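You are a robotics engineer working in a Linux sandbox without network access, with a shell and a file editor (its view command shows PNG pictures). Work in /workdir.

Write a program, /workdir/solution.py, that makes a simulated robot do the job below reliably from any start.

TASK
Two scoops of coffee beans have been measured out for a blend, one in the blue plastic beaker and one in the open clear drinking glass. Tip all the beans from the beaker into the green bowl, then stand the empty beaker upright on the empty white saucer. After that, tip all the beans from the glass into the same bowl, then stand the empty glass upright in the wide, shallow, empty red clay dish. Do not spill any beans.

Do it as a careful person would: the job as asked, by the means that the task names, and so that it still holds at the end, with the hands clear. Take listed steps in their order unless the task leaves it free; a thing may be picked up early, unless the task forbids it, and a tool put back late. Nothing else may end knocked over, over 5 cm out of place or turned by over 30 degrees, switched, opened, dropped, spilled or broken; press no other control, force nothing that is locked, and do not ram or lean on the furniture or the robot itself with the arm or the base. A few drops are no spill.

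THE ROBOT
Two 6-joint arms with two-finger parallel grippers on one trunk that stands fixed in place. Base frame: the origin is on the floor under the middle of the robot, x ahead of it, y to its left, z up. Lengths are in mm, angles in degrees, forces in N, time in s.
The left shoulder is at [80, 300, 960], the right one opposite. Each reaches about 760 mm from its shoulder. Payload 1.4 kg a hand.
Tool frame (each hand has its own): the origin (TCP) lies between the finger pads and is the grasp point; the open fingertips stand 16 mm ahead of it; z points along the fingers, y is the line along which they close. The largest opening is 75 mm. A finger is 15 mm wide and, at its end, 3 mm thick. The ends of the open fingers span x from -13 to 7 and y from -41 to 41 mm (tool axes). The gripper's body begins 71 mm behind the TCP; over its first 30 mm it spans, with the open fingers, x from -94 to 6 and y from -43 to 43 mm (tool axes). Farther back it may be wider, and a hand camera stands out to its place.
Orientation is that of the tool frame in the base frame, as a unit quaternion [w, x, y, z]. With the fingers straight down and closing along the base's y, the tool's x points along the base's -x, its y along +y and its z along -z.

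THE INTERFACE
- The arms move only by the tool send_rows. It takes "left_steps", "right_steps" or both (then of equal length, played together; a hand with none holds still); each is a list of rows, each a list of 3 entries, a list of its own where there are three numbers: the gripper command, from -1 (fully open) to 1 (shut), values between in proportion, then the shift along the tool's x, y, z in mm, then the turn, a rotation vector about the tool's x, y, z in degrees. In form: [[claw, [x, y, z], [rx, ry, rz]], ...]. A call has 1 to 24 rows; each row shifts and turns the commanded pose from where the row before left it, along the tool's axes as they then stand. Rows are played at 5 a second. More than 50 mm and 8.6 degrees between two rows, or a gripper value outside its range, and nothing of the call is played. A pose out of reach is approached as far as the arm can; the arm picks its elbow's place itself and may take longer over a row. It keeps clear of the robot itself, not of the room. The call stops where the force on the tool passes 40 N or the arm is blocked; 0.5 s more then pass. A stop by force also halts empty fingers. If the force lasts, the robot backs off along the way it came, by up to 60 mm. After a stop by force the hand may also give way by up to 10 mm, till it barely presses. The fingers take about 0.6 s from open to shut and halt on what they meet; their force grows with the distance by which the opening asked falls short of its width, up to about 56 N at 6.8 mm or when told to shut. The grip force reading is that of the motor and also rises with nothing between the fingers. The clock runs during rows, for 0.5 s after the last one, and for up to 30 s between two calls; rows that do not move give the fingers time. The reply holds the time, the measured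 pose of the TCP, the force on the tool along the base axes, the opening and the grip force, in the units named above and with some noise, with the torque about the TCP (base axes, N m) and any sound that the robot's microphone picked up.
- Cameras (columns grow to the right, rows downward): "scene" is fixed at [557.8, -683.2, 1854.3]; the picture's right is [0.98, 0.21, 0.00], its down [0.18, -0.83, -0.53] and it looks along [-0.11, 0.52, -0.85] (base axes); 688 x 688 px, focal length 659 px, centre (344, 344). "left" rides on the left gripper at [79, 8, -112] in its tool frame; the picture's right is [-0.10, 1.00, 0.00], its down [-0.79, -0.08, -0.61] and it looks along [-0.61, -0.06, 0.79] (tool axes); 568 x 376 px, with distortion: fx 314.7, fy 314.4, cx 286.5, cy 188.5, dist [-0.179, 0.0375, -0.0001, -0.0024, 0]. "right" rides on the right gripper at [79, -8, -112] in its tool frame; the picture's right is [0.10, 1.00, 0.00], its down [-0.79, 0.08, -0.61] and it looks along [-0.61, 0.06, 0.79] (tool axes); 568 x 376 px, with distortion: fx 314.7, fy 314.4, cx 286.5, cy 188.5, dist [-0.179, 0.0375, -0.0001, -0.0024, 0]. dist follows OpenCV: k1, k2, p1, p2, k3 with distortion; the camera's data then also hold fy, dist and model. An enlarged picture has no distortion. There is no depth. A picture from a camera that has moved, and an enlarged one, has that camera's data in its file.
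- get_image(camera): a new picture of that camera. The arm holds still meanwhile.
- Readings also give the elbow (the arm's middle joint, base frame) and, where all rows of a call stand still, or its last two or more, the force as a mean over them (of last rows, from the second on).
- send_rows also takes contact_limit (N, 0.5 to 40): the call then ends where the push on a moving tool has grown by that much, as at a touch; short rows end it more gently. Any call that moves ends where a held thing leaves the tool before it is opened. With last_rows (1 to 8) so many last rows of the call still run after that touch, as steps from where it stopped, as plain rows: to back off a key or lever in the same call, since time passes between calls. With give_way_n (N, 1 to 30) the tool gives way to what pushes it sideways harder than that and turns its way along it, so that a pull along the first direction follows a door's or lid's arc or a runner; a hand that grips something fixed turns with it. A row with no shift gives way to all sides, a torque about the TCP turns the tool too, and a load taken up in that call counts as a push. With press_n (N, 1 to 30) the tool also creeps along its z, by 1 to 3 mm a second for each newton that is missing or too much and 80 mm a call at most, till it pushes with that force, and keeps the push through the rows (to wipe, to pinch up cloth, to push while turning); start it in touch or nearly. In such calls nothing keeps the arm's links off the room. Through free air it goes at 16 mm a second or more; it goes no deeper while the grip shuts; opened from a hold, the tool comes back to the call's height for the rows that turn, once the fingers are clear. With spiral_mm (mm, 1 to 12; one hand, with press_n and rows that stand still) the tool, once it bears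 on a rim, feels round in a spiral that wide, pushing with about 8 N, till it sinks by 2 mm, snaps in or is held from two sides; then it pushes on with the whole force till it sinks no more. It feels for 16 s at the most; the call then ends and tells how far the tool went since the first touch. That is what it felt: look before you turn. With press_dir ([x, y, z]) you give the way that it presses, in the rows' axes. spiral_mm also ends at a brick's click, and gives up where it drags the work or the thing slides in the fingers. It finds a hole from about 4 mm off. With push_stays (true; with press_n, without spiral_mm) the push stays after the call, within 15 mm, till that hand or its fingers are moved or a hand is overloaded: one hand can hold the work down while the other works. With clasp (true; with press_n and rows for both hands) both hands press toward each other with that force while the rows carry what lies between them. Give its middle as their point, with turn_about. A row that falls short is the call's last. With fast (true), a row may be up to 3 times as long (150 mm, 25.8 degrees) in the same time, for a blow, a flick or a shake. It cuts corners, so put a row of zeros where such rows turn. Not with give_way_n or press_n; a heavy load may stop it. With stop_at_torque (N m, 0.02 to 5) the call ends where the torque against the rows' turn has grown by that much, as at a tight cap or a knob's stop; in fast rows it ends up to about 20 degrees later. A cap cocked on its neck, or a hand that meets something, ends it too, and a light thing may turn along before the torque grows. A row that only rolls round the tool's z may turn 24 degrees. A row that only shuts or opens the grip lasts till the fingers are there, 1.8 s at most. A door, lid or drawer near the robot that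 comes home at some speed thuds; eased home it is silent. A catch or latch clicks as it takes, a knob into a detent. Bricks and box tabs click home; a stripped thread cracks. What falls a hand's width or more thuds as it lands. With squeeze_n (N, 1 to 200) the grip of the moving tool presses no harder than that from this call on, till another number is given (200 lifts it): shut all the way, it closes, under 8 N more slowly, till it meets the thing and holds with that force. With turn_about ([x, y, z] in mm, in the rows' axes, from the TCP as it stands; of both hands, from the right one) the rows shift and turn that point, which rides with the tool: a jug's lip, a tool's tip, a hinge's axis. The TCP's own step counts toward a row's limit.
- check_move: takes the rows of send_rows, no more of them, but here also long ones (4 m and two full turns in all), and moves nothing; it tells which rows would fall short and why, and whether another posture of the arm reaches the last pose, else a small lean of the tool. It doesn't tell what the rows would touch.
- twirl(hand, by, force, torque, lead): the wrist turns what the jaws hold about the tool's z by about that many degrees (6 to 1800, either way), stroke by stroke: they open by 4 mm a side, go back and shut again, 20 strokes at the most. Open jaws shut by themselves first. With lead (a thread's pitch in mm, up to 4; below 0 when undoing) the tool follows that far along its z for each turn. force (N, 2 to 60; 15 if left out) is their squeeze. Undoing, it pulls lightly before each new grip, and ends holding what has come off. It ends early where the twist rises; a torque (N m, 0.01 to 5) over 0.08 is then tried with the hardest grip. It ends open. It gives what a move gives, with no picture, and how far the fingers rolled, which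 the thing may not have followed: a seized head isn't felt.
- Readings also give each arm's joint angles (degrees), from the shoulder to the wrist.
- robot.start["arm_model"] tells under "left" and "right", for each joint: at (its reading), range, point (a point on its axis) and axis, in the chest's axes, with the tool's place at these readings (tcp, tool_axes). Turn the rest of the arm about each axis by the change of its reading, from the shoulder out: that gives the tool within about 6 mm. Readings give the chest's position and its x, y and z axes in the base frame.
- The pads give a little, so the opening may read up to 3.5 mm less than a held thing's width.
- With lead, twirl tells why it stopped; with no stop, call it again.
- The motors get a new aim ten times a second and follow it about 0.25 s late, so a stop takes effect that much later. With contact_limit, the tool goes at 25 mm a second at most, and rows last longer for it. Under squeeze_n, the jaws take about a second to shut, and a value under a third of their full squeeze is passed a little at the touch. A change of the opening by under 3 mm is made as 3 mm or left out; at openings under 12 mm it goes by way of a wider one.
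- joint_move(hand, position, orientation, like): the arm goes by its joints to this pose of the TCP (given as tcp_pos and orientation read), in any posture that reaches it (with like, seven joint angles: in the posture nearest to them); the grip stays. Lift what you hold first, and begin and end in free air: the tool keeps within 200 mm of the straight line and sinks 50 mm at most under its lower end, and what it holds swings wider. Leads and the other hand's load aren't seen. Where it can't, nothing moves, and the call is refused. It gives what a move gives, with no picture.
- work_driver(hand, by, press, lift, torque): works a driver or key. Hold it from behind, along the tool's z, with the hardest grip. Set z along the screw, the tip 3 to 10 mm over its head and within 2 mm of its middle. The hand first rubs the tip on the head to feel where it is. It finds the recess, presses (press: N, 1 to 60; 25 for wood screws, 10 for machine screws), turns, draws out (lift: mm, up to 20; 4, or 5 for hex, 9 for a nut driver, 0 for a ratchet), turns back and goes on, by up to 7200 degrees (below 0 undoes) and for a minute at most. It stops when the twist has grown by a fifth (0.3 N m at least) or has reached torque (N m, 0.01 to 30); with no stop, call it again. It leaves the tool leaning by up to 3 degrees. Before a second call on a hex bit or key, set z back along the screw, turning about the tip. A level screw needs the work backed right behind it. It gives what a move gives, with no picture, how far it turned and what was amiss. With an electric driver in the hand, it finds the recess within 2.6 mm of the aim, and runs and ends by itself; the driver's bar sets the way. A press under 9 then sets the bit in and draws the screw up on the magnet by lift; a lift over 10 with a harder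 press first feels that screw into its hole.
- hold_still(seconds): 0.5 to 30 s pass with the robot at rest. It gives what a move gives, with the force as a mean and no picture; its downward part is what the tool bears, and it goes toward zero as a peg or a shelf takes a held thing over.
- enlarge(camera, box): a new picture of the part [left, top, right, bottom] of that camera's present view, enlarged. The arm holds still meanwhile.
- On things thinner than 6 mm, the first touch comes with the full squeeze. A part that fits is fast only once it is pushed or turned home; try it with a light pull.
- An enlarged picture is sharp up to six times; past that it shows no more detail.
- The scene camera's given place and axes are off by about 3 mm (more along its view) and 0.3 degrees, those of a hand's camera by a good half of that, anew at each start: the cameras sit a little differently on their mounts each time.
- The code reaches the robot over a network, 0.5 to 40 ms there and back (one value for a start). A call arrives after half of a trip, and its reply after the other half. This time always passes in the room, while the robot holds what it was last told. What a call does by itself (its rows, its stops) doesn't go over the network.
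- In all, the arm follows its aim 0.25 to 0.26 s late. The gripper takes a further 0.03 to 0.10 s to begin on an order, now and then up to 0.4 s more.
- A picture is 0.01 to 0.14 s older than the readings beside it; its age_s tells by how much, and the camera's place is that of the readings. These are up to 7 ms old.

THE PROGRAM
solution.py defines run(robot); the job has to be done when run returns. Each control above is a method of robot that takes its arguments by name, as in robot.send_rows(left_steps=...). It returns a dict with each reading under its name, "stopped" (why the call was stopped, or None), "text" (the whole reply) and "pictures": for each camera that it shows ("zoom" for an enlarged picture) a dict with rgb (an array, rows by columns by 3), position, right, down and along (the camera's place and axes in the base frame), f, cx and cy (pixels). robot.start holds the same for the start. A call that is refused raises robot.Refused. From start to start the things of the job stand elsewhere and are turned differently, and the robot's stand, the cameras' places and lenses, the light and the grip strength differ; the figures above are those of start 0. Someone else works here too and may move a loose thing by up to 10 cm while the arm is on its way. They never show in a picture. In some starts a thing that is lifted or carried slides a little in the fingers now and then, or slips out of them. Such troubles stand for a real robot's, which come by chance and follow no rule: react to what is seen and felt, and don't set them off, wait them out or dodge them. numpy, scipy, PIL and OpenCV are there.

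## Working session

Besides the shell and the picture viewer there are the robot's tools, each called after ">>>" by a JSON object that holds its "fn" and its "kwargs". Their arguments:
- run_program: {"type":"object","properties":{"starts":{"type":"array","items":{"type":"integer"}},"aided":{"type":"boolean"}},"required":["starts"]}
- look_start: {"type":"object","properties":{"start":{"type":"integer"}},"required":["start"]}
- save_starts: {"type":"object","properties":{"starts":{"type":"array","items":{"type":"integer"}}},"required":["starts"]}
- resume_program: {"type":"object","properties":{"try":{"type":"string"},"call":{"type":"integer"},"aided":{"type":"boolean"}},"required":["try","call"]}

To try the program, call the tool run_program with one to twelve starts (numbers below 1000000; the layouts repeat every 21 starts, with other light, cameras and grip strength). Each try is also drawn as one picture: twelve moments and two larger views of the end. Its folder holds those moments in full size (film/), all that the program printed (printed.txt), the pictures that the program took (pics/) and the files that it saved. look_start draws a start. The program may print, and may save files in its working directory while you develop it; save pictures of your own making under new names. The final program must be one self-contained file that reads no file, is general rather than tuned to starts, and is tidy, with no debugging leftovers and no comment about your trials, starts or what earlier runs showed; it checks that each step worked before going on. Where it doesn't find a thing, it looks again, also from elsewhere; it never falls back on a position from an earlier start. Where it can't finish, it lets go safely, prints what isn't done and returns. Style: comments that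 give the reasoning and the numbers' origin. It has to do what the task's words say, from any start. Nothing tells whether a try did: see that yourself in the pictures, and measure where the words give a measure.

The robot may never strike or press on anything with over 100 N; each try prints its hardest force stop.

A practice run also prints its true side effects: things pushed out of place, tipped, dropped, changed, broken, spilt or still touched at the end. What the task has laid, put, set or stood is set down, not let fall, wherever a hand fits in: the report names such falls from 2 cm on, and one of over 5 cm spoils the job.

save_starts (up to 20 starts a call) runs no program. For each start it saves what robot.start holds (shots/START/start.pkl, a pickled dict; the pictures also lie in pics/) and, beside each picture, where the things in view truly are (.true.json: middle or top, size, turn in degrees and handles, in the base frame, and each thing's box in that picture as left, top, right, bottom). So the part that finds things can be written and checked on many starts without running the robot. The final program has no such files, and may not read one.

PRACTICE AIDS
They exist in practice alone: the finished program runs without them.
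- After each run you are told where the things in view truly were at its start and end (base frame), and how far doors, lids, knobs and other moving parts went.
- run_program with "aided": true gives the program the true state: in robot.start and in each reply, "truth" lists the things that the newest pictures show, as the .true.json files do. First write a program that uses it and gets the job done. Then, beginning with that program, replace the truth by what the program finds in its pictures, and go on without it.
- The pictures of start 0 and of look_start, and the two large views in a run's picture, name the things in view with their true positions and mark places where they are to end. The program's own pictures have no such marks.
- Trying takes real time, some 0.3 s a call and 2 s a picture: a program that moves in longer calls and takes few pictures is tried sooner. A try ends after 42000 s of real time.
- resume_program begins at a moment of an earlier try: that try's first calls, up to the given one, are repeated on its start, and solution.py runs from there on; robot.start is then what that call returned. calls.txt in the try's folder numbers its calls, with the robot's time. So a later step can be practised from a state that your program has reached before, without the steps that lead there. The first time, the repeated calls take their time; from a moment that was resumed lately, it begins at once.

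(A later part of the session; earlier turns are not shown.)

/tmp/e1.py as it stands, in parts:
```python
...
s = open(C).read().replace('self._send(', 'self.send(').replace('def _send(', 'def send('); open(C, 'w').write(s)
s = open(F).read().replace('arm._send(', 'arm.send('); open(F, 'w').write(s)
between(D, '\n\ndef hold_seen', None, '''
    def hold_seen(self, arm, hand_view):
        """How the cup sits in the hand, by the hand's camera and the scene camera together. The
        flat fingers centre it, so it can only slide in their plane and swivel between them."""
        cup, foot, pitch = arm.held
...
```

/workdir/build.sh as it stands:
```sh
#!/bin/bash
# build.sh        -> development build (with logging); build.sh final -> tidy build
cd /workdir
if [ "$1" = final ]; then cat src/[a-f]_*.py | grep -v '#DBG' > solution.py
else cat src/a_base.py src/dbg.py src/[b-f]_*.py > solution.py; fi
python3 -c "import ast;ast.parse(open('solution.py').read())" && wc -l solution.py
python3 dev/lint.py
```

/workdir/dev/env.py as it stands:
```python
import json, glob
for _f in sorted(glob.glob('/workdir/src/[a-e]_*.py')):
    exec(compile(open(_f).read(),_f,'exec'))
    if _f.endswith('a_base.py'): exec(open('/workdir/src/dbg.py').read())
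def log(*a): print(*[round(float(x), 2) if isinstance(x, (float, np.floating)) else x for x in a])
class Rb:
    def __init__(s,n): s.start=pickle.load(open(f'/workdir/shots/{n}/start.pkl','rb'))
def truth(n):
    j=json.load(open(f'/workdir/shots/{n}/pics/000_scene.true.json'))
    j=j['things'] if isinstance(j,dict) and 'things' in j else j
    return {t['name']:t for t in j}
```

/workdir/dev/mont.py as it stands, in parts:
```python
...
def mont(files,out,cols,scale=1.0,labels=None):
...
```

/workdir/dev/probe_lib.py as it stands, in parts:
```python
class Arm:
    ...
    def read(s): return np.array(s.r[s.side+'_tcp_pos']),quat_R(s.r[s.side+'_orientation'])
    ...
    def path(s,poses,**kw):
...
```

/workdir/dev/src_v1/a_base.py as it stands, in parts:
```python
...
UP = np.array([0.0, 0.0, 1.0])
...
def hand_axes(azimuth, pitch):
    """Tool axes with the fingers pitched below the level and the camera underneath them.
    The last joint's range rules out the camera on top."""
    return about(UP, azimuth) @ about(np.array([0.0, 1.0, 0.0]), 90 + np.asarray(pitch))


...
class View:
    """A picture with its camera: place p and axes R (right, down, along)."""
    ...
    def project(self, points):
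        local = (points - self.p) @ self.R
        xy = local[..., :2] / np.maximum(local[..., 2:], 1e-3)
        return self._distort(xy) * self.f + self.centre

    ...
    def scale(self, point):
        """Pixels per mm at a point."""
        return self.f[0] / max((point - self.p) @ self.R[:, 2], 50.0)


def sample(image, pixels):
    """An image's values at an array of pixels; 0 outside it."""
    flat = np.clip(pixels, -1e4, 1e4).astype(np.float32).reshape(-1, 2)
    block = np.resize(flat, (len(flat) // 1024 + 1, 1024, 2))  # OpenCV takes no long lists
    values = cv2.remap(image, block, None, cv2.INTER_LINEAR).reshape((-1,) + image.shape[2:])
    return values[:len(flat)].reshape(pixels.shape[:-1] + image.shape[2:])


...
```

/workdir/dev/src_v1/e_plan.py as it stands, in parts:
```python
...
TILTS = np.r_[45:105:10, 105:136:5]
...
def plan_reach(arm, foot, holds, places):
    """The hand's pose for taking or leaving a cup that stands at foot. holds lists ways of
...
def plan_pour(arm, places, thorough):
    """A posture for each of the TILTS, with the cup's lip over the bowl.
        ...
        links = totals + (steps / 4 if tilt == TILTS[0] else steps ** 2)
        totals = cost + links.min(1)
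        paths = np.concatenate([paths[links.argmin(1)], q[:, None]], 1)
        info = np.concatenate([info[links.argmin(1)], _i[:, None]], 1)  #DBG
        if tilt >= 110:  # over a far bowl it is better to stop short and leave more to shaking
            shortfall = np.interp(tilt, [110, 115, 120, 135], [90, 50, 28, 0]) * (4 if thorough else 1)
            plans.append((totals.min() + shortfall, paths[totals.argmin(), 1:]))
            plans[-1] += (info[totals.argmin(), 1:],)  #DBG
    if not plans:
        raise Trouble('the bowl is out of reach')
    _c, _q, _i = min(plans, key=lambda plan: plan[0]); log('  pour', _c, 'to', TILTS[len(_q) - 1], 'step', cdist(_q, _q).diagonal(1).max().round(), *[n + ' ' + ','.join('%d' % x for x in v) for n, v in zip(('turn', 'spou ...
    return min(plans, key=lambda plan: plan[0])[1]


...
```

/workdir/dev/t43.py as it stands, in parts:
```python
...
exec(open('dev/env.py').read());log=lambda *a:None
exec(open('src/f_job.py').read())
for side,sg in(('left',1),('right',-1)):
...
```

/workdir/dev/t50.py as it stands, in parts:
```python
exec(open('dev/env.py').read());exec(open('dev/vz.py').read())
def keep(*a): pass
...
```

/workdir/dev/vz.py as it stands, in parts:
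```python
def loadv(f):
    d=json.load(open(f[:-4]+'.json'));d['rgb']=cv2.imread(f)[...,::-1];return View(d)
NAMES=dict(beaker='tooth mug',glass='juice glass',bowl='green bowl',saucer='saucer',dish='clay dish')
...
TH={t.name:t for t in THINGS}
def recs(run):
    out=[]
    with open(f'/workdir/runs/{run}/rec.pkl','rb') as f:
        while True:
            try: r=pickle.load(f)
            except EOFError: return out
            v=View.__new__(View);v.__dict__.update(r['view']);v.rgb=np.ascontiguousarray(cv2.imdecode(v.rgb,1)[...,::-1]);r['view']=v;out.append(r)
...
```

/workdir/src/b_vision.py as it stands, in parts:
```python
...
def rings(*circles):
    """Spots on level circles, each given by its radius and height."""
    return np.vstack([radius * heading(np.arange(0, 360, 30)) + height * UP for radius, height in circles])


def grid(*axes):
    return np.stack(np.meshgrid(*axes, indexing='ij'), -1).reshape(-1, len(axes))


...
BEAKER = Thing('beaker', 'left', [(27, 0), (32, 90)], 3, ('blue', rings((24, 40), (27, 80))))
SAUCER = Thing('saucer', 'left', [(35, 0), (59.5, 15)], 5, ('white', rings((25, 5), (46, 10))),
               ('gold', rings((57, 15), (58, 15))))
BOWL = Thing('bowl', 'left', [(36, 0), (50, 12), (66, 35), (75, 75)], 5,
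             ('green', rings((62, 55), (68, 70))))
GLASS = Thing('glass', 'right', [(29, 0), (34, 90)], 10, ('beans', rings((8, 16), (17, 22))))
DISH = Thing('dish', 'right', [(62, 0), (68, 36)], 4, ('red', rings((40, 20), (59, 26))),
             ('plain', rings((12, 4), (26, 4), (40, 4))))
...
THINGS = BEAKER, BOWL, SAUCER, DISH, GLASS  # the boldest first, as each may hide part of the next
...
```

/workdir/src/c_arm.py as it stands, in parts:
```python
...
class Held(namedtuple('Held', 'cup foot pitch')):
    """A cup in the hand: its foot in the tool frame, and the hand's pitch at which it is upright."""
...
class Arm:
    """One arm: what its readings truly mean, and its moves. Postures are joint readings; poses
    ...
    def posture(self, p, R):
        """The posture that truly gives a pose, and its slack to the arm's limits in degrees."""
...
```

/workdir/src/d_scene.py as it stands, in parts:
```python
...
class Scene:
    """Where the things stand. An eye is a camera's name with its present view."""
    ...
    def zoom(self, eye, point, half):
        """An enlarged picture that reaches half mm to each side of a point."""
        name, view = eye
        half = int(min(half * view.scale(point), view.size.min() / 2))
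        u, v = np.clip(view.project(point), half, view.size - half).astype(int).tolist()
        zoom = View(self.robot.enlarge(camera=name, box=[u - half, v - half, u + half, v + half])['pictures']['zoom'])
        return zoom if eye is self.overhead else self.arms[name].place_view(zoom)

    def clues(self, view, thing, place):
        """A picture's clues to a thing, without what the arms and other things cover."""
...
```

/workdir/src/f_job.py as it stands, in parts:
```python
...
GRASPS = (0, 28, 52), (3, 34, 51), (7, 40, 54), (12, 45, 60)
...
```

View /workdir/pics/show.png

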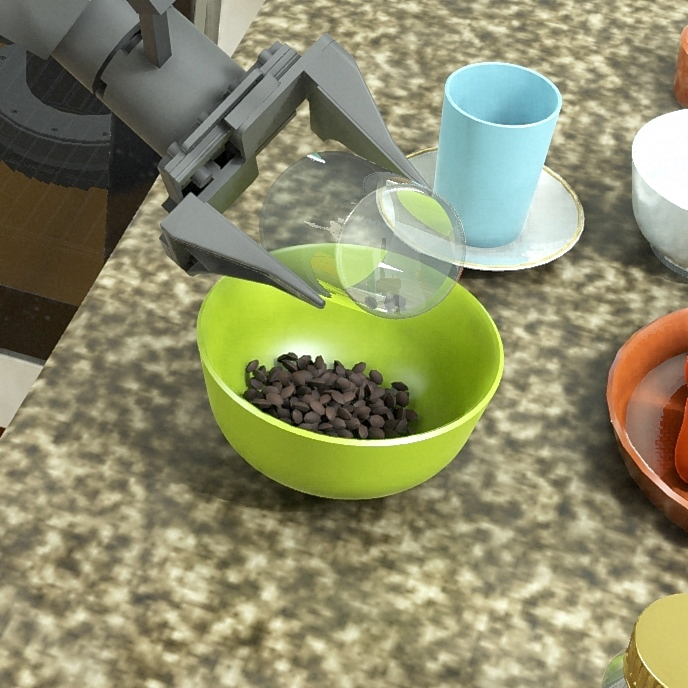

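```bash
cd /workdir && cp solution.py dev/solution_dev_016.py && cat src/a_base.py > solution.py && cat >> solution.py <<'EOF'
def run(robot):
    ax = hand_axes(0, 27)[2]
    sc = View(robot.get_image(camera='scene')['pictures']['scene'])
    P = np.array([630, -10, 1030.]); half = int(110 * sc.scale(P)); u, v = sc.project(P).astype(int).tolist()
    def pic(n):
        r = robot.enlarge(camera='scene', box=[u - half, v - half, u + half, v + half])
        cv2.imwrite(f'k_{n}.png', r['pictures']['zoom']['rgb'][..., ::-1])
    pic('00')
    for amp in 8, 14, 20, 28, 40:
        rows = [[1, (-amp * ax).tolist(), [0, 0, 0]], [1, (amp * ax).tolist(), [0, 0, 0]]] * 5 + [[1, [0, 0, 0], [0, 0, 0]]] * 4
        r = robot.send_rows(right_steps=rows)
        print(amp, r['clock'], r['right_tcp_pos'], r['right_joint angles'], r['stopped'], r['right_opening'])
        pic('%02d' % amp)
EOF
```

```text
(no output)
```

>>> {"fn": "resume_program", "kwargs": {"try": "016_start112", "call": 190}}

```text
start 112: the program ran to its end; ended at 230 s after 12 calls; force stops 0; side effects: juice glass tipped; juice glass is still touched; picture: runs/017_start112/film.png
truly, at the start (base frame, mm): tooth mug middle [507.0, 241.0, 945.0], turned -71.0 degrees; green bowl middle [613.0, 14.0, 938.0], turned -160.0 degrees; saucer middle [640.0, 230.0, 908.0], turned 1.0 degrees; juice glass middle [564.0, -142.0, 945.0], turned 103.0 degrees; clay dish middle [567.0, -288.0, 918.0], turned -7.0 degrees; linen top drawer middle [601.0, -310.0, 738.0], slid to 0.0 (shut 0.0, open 270.0); cutlery top drawer middle [602.0, 300.0, 760.0], slid to 0.0 (shut 0.0, open 270.0); cutlery second drawer middle [602.0, 300.0, 597.0], slid to 0.0 (shut 0.0, open 270.0); linen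 middle drawer middle [597.0, -310.0, 512.0], slid to -0.0 (shut 0.0, open 270.0); spray bottle middle [300.0, 720.0, 1035.0], turned 90.0 degrees; jar of coffee beans middle [800.0, -150.0, 954.0], turned -90.0 degrees; lid of the coffee beans jar middle [800.0, -150.0, 1004.0], turned -90.0 degrees
truly, at the end (base frame, mm): tooth mug middle [641.0, 225.0, 950.0], turned -71.0 degrees; green bowl middle [613.0, 14.0, 938.0], turned -160.0 degrees; saucer middle [640.0, 230.0, 908.0], turned 1.0 degrees; juice glass middle [620.0, -33.0, 1074.0], turned -120.0 degrees; clay dish middle [567.0, -288.0, 918.0], turned -7.0 degrees; lid of the coffee beans jar middle [800.0, -150.0, 1004.0], turned -90.0 degrees; spray bottle trigger middle [300.0, 683.0, 1125.0], turned to -0.0 degrees (shut 0.0, open 20.0); jar of coffee beans middle [800.0, -150.0, 954.0], turned -90.0 degrees; tomato middle [802.0, 71.0, 926.0], turned 93.0 degrees; spray bottle middle [300.0, 720.0, 1035.0], turned 90.0 degrees; tomato middle [800.0, 130.0, 928.0], turned 88.0 degrees; oven temperature dial middle [203.0, 657.0, 795.0], turned to 0.0 degrees (shut 0.0, open 260.0); steel cup middle [870.0, -60.0, 928.0], turned 90.0 degrees; tomato dish middle [830.0, 100.0, 913.0], turned 90.0 degrees; tomato middle [862.0, 66.0, 928.0], turned 90.0 degrees; croquette middle [63.0, 740.0, 915.0], turned 91.0 degrees
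truly, parts that move: linen top drawer slides from 0 (shut) to 270 (open) mm: 0 at the start, 0 to 0 on the way, 0 at the end; cutlery top drawer slides from 0 (shut) to 270 (open) mm: 0 at the start, 0 to 0 on the way, 0 at the end; cutlery second drawer slides from 0 (shut) to 270 (open) mm: 0 at the start, 0 to 0 on the way, 0 at the end; linen middle drawer slides from 0 (shut) to 270 (open) mm: -0 at the start, -0 to -0 on the way, -0 at the end; spray bottle trigger turns from 0 (shut) to 20 (open) degrees: -0 at the start, -0 to -0 on the way, -0 at the end; deep fryer heat dial turns from 270 (shut) to 0 (open) degrees: 270 at the start, 270 to 270 on the way, 270 at the end; oven temperature dial turns from 0 (shut) to 260 (open) degrees: 0 at the start, 0 to 0 on the way, 0 at the end
8 215.9 [618.6, -30.4, 1065.9] [40.6, 53.6, 0.0, 44.4, 31.6, 144.3, -110.8] None 65.0
14 219.3 [618.8, -30.6, 1067.3] [40.6, 53.6, 0.0, 44.2, 31.7, 144.3, -110.8] None 65.0
20 222.7 [618.7, -29.8, 1067.4] [40.6, 53.6, 0.0, 44.3, 31.4, 144.3, -110.8] None 65.0
28 226.1 [618.7, -30.5, 1066.0] [40.6, 53.5, 0.0, 44.7, 31.2, 144.2, -110.8] None 65.0
40 229.5 [618.4, -30.3, 1068.5] [40.7, 53.5, 0.0, 44.3, 31.7, 144.3, -110.8] None 65.0
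```

```bash
cd /workdir && ls runs/017_start112 && python3 - <<'EOF'
import sys,glob,cv2;sys.path.insert(0,'dev');from mont import mont
F=sorted(glob.glob('runs/017_start112/k_*.png'))
mont([cv2.resize(cv2.imread(f),(460,460),interpolation=cv2.INTER_AREA) for f in F],'pics/show.png',3,labels=[f[-8:] for f in F])
EOF
./build.sh
```

```text
calls.txt
film
film.png
k_00.png
k_08.png
k_14.png
k_20.png
k_28.png
k_40.png
pics
printed.txt
solution.py
1273 solution.py
unknown attrs set() | unused ['time', 'REC'] []
```

View /workdir/pics/show.png

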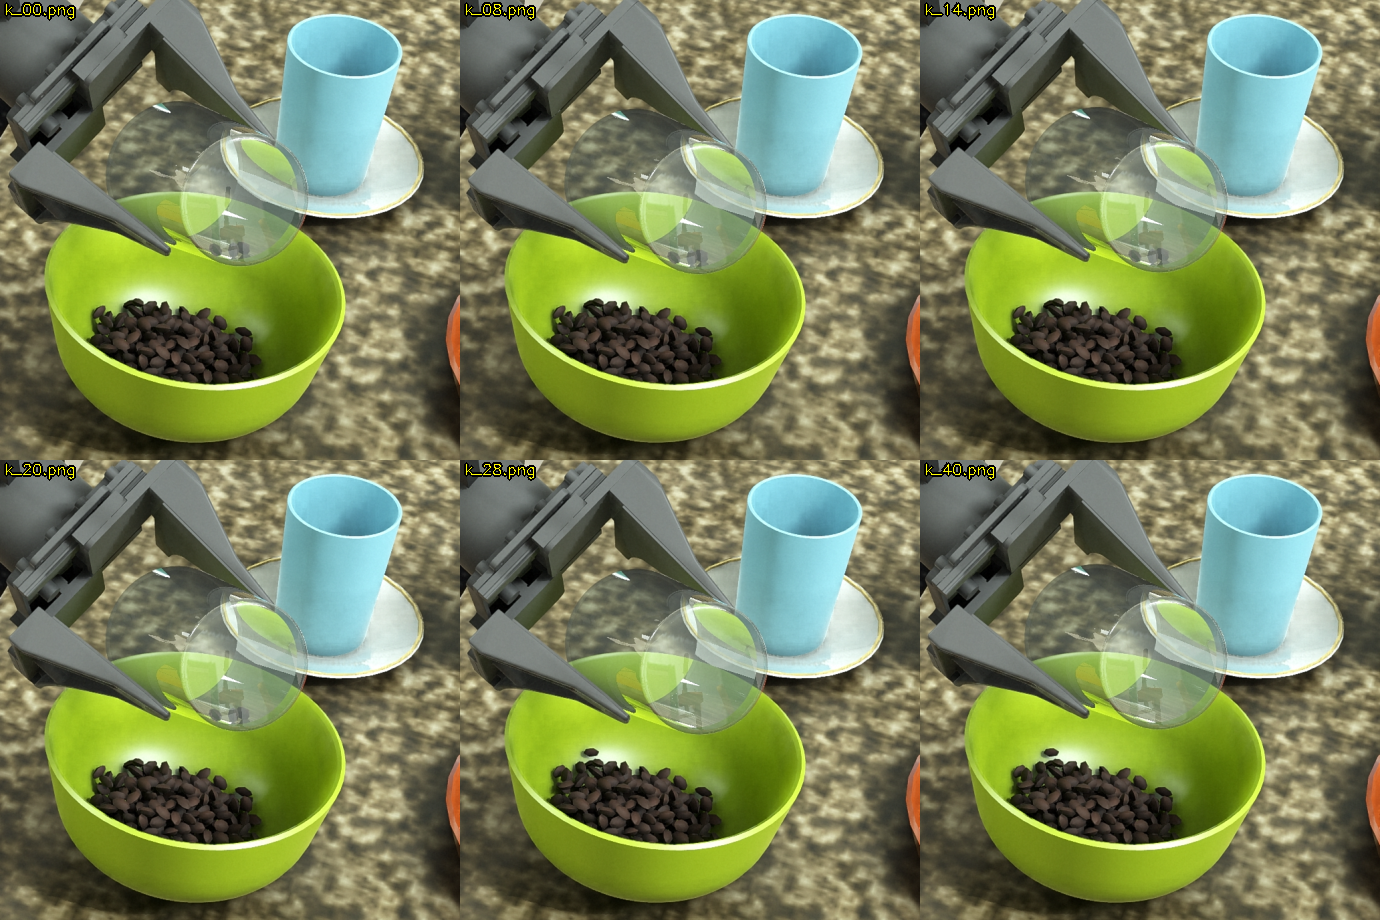

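```bash
cd /workdir && cat > dev/t51.py <<'EOF'
exec(open('dev/env.py').read());exec(open('dev/vz.py').read());exec(open('src/f_job.py').read())
src=open('src/e_plan.py').read().replace("    if not plans:","    global PL; PL=plans\n    if not plans:");exec(src)
def log(*a): pass
def holds(cup): return [(c,Held(cup,np.array([5,0,-h])@hand_axes(0,t),t)) for c,t,h in GRASPS]
def one(n):
    T=truth(n);r=Rb(n);P={};out=[]
    for th in THINGS:
        t=T.get(NAMES[th.name]) or truth(n+21).get(NAMES[th.name]) if n+21<40 else T.get(NAMES[th.name])
        if t: P[th]=np.r_[t['centre'][:2],900]
    if len(P)<5: return f'{n} missing'
    for side,cup,seat in (('left',BEAKER,SAUCER),('right',GLASS,DISH)):
        A=Arm(r,side);c=P.pop(cup);s=f'{n:2d} {side[0]} d{np.linalg.norm((P[BOWL]-A.chain.points[0])[:2]):.0f} '
        try:
            p,R=plan_reach(A,c,holds(cup),P);A.goal=A.posture(p,R)[0];A.reading=dict(A.reading);A.reading[side+'_opening']=62
            A.held=Held(cup,(c-p)@R,np.degrees(np.arcsin(-R[2,2])));q=plan_pour(A,P,False);s+='p%d ->%d'%(round(A.held.pitch),TILTS[len(q)-1])
            for c,q,i in PL[2:]: s+=' | %d c%d r95 %d r115 %d rE %d way %d sp %d'%(TILTS[len(q)-1],c,i[5,3],i[8,3],i[-1,3],i[-1,0]+i[-1,1],abs(i[-1,1]))
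        except Trouble as e: s+=' !!! '+str(e)
        P[cup]=P[seat]+seat.floor*UP;out.append(s)
    return '\n'.join(out)
from multiprocessing import Pool
with Pool(4) as p: print('\n'.join(p.map(one,list(map(int,sys.argv[1:])) or range(21))))
EOF
nproc; OMP_NUM_THREADS=1 python3 dev/t51.py
```

```text
2
 0 l d576 p28 ->135 | 120 c58 r95 15 r115 29 rE 35 way -100 sp 25 | 125 c52 r95 15 r115 30 rE 45 way -95 sp 30 | 130 c45 r95 15 r115 30 rE 44 way -95 sp 25 | 135 c40 r95 15 r115 30 rE 58 way -85 sp 35
 0 r d509 p28 ->135 | 120 c54 r95 14 r115 28 rE 34 way 95 sp 25 | 125 c47 r95 14 r115 28 rE 39 way 90 sp 25 | 130 c39 r95 14 r115 28 rE 45 way 90 sp 25 | 135 c31 r95 14 r115 28 rE 54 way 85 sp 30
 1 l d611 p28 ->135 | 120 c61 r95 19 r115 38 rE 43 way -95 sp 35 | 125 c55 r95 19 r115 38 rE 43 way -95 sp 30 | 130 c53 r95 19 r115 42 rE 60 way -80 sp 45 | 135 c48 r95 19 r115 38 rE 61 way -80 sp 40
 1 r d551 p28 ->135 | 120 c55 r95 14 r115 28 rE 34 way 95 sp 25 | 125 c48 r95 14 r115 28 rE 40 way 95 sp 25 | 130 c41 r95 14 r115 28 rE 45 way 95 sp 25 | 135 c36 r95 13 r115 32 rE 54 way 85 sp 30
 2 l d589 p28 ->135 | 120 c58 r95 15 r115 30 rE 35 way -100 sp 25 | 125 c51 r95 15 r115 30 rE 45 way -95 sp 30 | 130 c45 r95 15 r115 30 rE 44 way -95 sp 25 | 135 c41 r95 15 r115 30 rE 58 way -85 sp 35
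 2 r d577 p28 ->135 | 120 c57 r95 13 r115 27 rE 34 way 100 sp 25 | 125 c51 r95 13 r115 28 rE 39 way 100 sp 25 | 130 c45 r95 13 r115 28 rE 42 way 95 sp 25 | 135 c40 r95 13 r115 28 rE 57 way 85 sp 35
 3 l d658 p28 ->120 | 120 c74 r95 27 r115 45 rE 54 way -85 sp 50 | 125 c83 r95 27 r115 45 rE 61 way 75 sp 55 | 130 c117 r95 42 r115 64 rE 77 way -170 sp 80 | 135 c110 r95 42 r115 64 rE 92 way -170 sp 80
 3 r d579 p28 ->135 | 120 c57 r95 13 r115 27 rE 34 way 100 sp 25 | 125 c51 r95 13 r115 28 rE 39 way 100 sp 25 | 130 c45 r95 13 r115 28 rE 42 way 95 sp 25 | 135 c40 r95 13 r115 28 rE 57 way 85 sp 35
 4 l d637 p28 ->125 | 120 c65 r95 23 r115 45 rE 50 way -90 sp 45 | 125 c60 r95 23 r115 45 rE 55 way -85 sp 45 | 130 c61 r95 23 r115 45 rE 60 way -80 sp 45 | 135 c110 r95 42 r115 64 rE 92 way 170 sp 80
 4 r d660 p28 ->120 | 120 c75 r95 25 r115 50 rE 55 way 80 sp 55 | 125 c120 r95 40 r115 62 rE 70 way 170 sp 80 | 130 c116 r95 40 r115 62 rE 76 way 170 sp 80 | 135 c109 r95 40 r115 62 rE 90 way 170 sp 80
 5 l d667 p28 ->120 | 120 c79 r95 31 r115 52 rE 57 way -85 sp 55 | 125 c121 r95 42 r115 64 rE 72 way -170 sp 80 | 130 c116 r95 42 r115 64 rE 77 way -170 sp 80 | 135 c110 r95 42 r115 64 rE 91 way -170 sp 80
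 5 r d585 p28 ->135 | 120 c58 r95 13 r115 28 rE 33 way 100 sp 25 | 125 c51 r95 13 r115 28 rE 43 way 95 sp 30 | 130 c45 r95 13 r115 28 rE 42 way 95 sp 25 | 135 c40 r95 13 r115 28 rE 57 way 85 sp 35
 6 l d596 p28 ->135 | 120 c59 r95 15 r115 29 rE 39 way -100 sp 30 | 125 c53 r95 15 r115 29 rE 45 way -95 sp 30 | 130 c47 r95 15 r115 29 rE 44 way -95 sp 25 | 135 c44 r95 15 r115 29 rE 58 way 85 sp 35
 6 r d608 p28 ->135 | 120 c60 r95 17 r115 36 rE 38 way 100 sp 30 | 125 c54 r95 17 r115 36 rE 41 way 95 sp 30 | 130 c52 r95 17 r115 40 rE 58 way 80 sp 45 | 135 c46 r95 17 r115 36 rE 60 way 80 sp 40
 7 l d623 p28 ->130 | 120 c63 r95 23 r115 38 rE 37 way -100 sp 30 | 125 c59 r95 23 r115 42 rE 55 way -85 sp 45 | 130 c55 r95 23 r115 42 rE 60 way -80 sp 45 | 135 c58 r95 23 r115 42 rE 61 way 80 sp 40
 7 r d636 p28 ->125 | 120 c64 r95 21 r115 44 rE 49 way 90 sp 45 | 125 c59 r95 21 r115 44 rE 54 way 85 sp 45 | 130 c60 r95 21 r115 44 rE 58 way 80 sp 45 | 135 c108 r95 40 r115 62 rE 90 way 170 sp 80
 8 l d633 p28 ->130 | 120 c64 r95 23 r115 45 rE 50 way -90 sp 45 | 125 c60 r95 23 r115 45 rE 55 way -85 sp 45 | 130 c58 r95 23 r115 45 rE 60 way -80 sp 45 | 135 c109 r95 42 r115 64 rE 92 way -170 sp 80
 8 r d612 p28 ->135 | 120 c60 r95 17 r115 36 rE 38 way 100 sp 30 | 125 c54 r95 17 r115 36 rE 41 way 95 sp 30 | 130 c52 r95 17 r115 40 rE 58 way 80 sp 45 | 135 c46 r95 17 r115 36 rE 60 way 80 sp 40
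 9 l d628 p28 ->130 | 120 c63 r95 23 r115 38 rE 37 way -100 sp 30 | 125 c58 r95 23 r115 42 rE 55 way -85 sp 45 | 130 c55 r95 23 r115 42 rE 60 way -80 sp 45 | 135 c61 r95 23 r115 42 rE 64 way -75 sp 45
 9 r d608 p28 ->135 | 120 c60 r95 17 r115 36 rE 38 way 100 sp 30 | 125 c54 r95 17 r115 36 rE 41 way 95 sp 30 | 130 c52 r95 17 r115 40 rE 58 way 80 sp 45 | 135 c46 r95 17 r115 36 rE 60 way 80 sp 40
10 l d639 p28 ->125 | 120 c65 r95 27 r115 45 rE 50 way -90 sp 45 | 125 c61 r95 27 r115 45 rE 55 way -85 sp 45 | 130 c64 r95 27 r115 45 rE 60 way -80 sp 45 | 135 c110 r95 42 r115 64 rE 92 way -170 sp 80
10 r d584 p28 ->135 | 120 c56 r95 13 r115 27 rE 34 way 100 sp 25 | 125 c50 r95 13 r115 28 rE 43 way 95 sp 30 | 130 c44 r95 13 r115 28 rE 42 way 95 sp 25 | 135 c39 r95 13 r115 28 rE 57 way 85 sp 35
11 l d584 p28 ->135 | 120 c58 r95 15 r115 29 rE 35 way -100 sp 25 | 125 c52 r95 15 r115 30 rE 45 way -95 sp 30 | 130 c45 r95 15 r115 30 rE 44 way -95 sp 25 | 135 c41 r95 15 r115 30 rE 58 way -85 sp 35
11 r d611 p28 ->135 | 120 c59 r95 17 r115 36 rE 38 way 100 sp 30 | 125 c53 r95 17 r115 36 rE 41 way 95 sp 30 | 130 c51 r95 17 r115 40 rE 58 way 80 sp 45 | 135 c46 r95 17 r115 36 rE 60 way -80 sp 40
12 l d616 p28 ->135 | 120 c61 r95 19 r115 38 rE 43 way -95 sp 35 | 125 c56 r95 19 r115 38 rE 43 way -95 sp 30 | 130 c54 r95 19 r115 42 rE 60 way 80 sp 45 | 135 c50 r95 19 r115 38 rE 61 way 80 sp 40
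12 r d560 p28 ->135 | 120 c55 r95 13 r115 28 rE 34 way 100 sp 25 | 125 c49 r95 13 r115 28 rE 39 way 100 sp 25 | 130 c43 r95 14 r115 27 rE 45 way 95 sp 25 | 135 c37 r95 13 r115 32 rE 54 way 90 sp 30
13 l d603 p28 ->135 | 120 c60 r95 15 r115 29 rE 39 way -100 sp 30 | 125 c54 r95 15 r115 29 rE 45 way -95 sp 30 | 130 c50 r95 15 r115 29 rE 44 way -95 sp 25 | 135 c46 r95 15 r115 34 rE 61 way -80 sp 40
13 r d598 p28 ->135 | 120 c58 r95 13 r115 27 rE 38 way -100 sp 30 | 125 c52 r95 13 r115 27 rE 43 way -95 sp 30 | 130 c46 r95 13 r115 27 rE 42 way -95 sp 25 | 135 c43 r95 13 r115 27 rE 57 way -85 sp 35
14 l d626 p28 ->130 | 120 c63 r95 23 r115 38 rE 37 way -100 sp 30 | 125 c58 r95 23 r115 42 rE 55 way -85 sp 45 | 130 c55 r95 23 r115 42 rE 60 way -80 sp 45 | 135 c60 r95 23 r115 42 rE 64 way -75 sp 45
14 r d556 p28 ->135 | 120 c56 r95 13 r115 28 rE 34 way 100 sp 25 | 125 c49 r95 13 r115 28 rE 39 way 100 sp 25 | 130 c43 r95 14 r115 27 rE 45 way 95 sp 25 | 135 c37 r95 13 r115 36 rE 53 way 85 sp 30
15 l d576 p28 ->135 | 120 c58 r95 15 r115 29 rE 35 way -100 sp 25 | 125 c52 r95 15 r115 30 rE 45 way -95 sp 30 | 130 c45 r95 15 r115 30 rE 44 way -95 sp 25 | 135 c41 r95 15 r115 30 rE 58 way -85 sp 35
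15 r d546 p28 ->135 | 120 c55 r95 13 r115 28 rE 34 way 95 sp 25 | 125 c48 r95 13 r115 28 rE 39 way 95 sp 25 | 130 c41 r95 13 r115 28 rE 45 way 95 sp 25 | 135 c35 r95 13 r115 28 rE 54 way 85 sp 30
16 l d637 p28 ->125 | 120 c65 r95 23 r115 45 rE 50 way -90 sp 45 | 125 c61 r95 23 r115 45 rE 55 way -85 sp 45 | 130 c62 r95 23 r115 45 rE 60 way -80 sp 45 | 135 c110 r95 42 r115 64 rE 92 way -170 sp 80
16 r d657 p28 ->120 | 120 c72 r95 25 r115 43 rE 52 way 85 sp 50 | 125 c82 r95 25 r115 43 rE 60 way 75 sp 55 | 130 c115 r95 40 r115 62 rE 76 way 170 sp 80 | 135 c109 r95 40 r115 62 rE 90 way 170 sp 80
17 l d551 p28 ->135 | 120 c55 r95 13 r115 30 rE 35 way 95 sp 25 | 125 c48 r95 13 r115 30 rE 41 way 95 sp 25 | 130 c42 r95 13 r115 30 rE 47 way 95 sp 25 | 135 c37 r95 15 r115 34 rE 55 way 85 sp 30
17 r d464 p28 ->135 | 120 c53 r95 14 r115 28 rE 34 way 95 sp 25 | 125 c46 r95 14 r115 28 rE 39 way 90 sp 25 | 130 c38 r95 14 r115 28 rE 45 way 90 sp 25 | 135 c29 r95 14 r115 28 rE 50 way 90 sp 25
18 l d656 p28 ->120 | 120 c73 r95 31 r115 49 rE 54 way -85 sp 50 | 125 c80 r95 31 r115 49 rE 61 way -75 sp 55 | 130 c117 r95 42 r115 64 rE 77 way -170 sp 80 | 135 c110 r95 42 r115 64 rE 92 way -170 sp 80
18 r d664 p28 ->120 | 120 c78 r95 29 r115 47 rE 52 way 90 sp 50 | 125 c121 r95 40 r115 62 rE 70 way 170 sp 80 | 130 c116 r95 40 r115 62 rE 75 way 170 sp 80 | 135 c109 r95 40 r115 62 rE 90 way 170 sp 80
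19 l d691 p28 ->115 | 120 c123 r95 39 r115 65 rE 70 way -145 sp 85 | 125 c124 r95 39 r115 64 rE 72 way -165 sp 80 | 130 c121 r95 39 r115 65 rE 83 way -155 sp 85 | 135 c116 r95 39 r115 65 rE 99 way -160 sp 85
19 r d632 p28 ->130 | 120 c64 r95 21 r115 44 rE 49 way 90 sp 45 | 125 c59 r95 21 r115 44 rE 54 way 85 sp 45 | 130 c56 r95 21 r115 44 rE 58 way -80 sp 45 | 135 c109 r95 40 r115 62 rE 91 way 170 sp 80
20 l d574 p28 ->135 | 120 c58 r95 15 r115 29 rE 35 way -100 sp 25 | 125 c52 r95 15 r115 30 rE 41 way -100 sp 25 | 130 c46 r95 15 r115 30 rE 44 way -95 sp 25 | 135 c41 r95 15 r115 30 rE 58 way -85 sp 35
20 r d565 p28 ->135 | 120 c56 r95 13 r115 28 rE 34 way 100 sp 25 | 125 c50 r95 13 r115 28 rE 39 way 100 sp 25 | 130 c44 r95 13 r115 32 rE 45 way 95 sp 25 | 135 c38 r95 13 r115 32 rE 54 way 90 sp 30
```

```bash
cd /workdir && cat > dev/floors.py <<'EOF'
exec(open('dev/env.py').read());exec(open('dev/vz.py').read())
import os
def keep(*a): pass
class FA:
    def __init__(s,r): s.r=r;s.held=Held(TH[r['held'][0]],*r['held'][1:])
    def shadow(s,t=None): return s.r['shadow']
    def pose(s): return s.r['pose']
    on_cup=Arm.on_cup
OUT=[]
for d in sorted(glob.glob('runs/*/rec.pkl')):
    run=d.split('/')[1]
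    try: S=[r for r in recs(run) if r['tag']=='show']
    except Exception as e: print(run,e);continue
    if not S or len(S)%3: continue
    Z=sorted(glob.glob(f'runs/{run}/pics/*zoom.png'))[:4]
    tiles=[loadv(f) for f in Z]
    sc=Scene.__new__(Scene);sc.places={};sc.overhead=0
    light=np.median([sample(view.rgb, view.project(middle + rings((60, 0), (120, 0), (150, 0)))) for view, middle in zip(tiles, sc.TILES)],(0,1))
    for k in range(0,len(S),3):
        R=[];M=[]
        if len({r['held'][0] for r in S[k:k+3]})>1: continue
        for r in S[k:k+3]:
            a=FA(r);sc.arms={'a':a};cup=a.held.cup
            spots = grid(*[np.arange(-40, 40, 0.5)] * 2, [cup.floor + 4]).reshape(160, 160, 3)
            px=r['view'].project(a.on_cup(spots));R.append(sample(r['view'].rgb,px))
            M.append(sample(sc.clues(r['view'],cup,a.on_cup(spots[80,80])).free,px)>.99)
        OUT.append(dict(run=run,k=k//3,cup=cup.name,rgb=np.array(R),free=np.array(M),light=light))
pickle.dump(OUT,open('dev/floors.pkl','wb'));print(len(OUT))
EOF
python3 dev/floors.py; cat > dev/t52.py <<'EOF'
import pickle,sys,cv2,numpy as np;sys.path.insert(0,'dev');from mont import mont
O=[o for o in pickle.load(open('dev/floors.pkl','rb')) if o['cup']==sys.argv[1] and o['run']>=(sys.argv[2] if sys.argv[2:] else '0')]
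mont([np.ascontiguousarray((255*(o['rgb'][0][...,::-1]/255)**.7).astype(np.uint8)) for o in O],'pics/t52%s.png'%sys.argv[1][0],10,labels=[o['run'][1:3]+'_'+o['run'][9:]+'_%d'%o['k'] for o in O]);print(len(O))
EOF
python3 dev/t52.py glass; python3 dev/t52.py beaker
```

```text
005_start36 list indices must be integers or slices, not str
97
46
51
```

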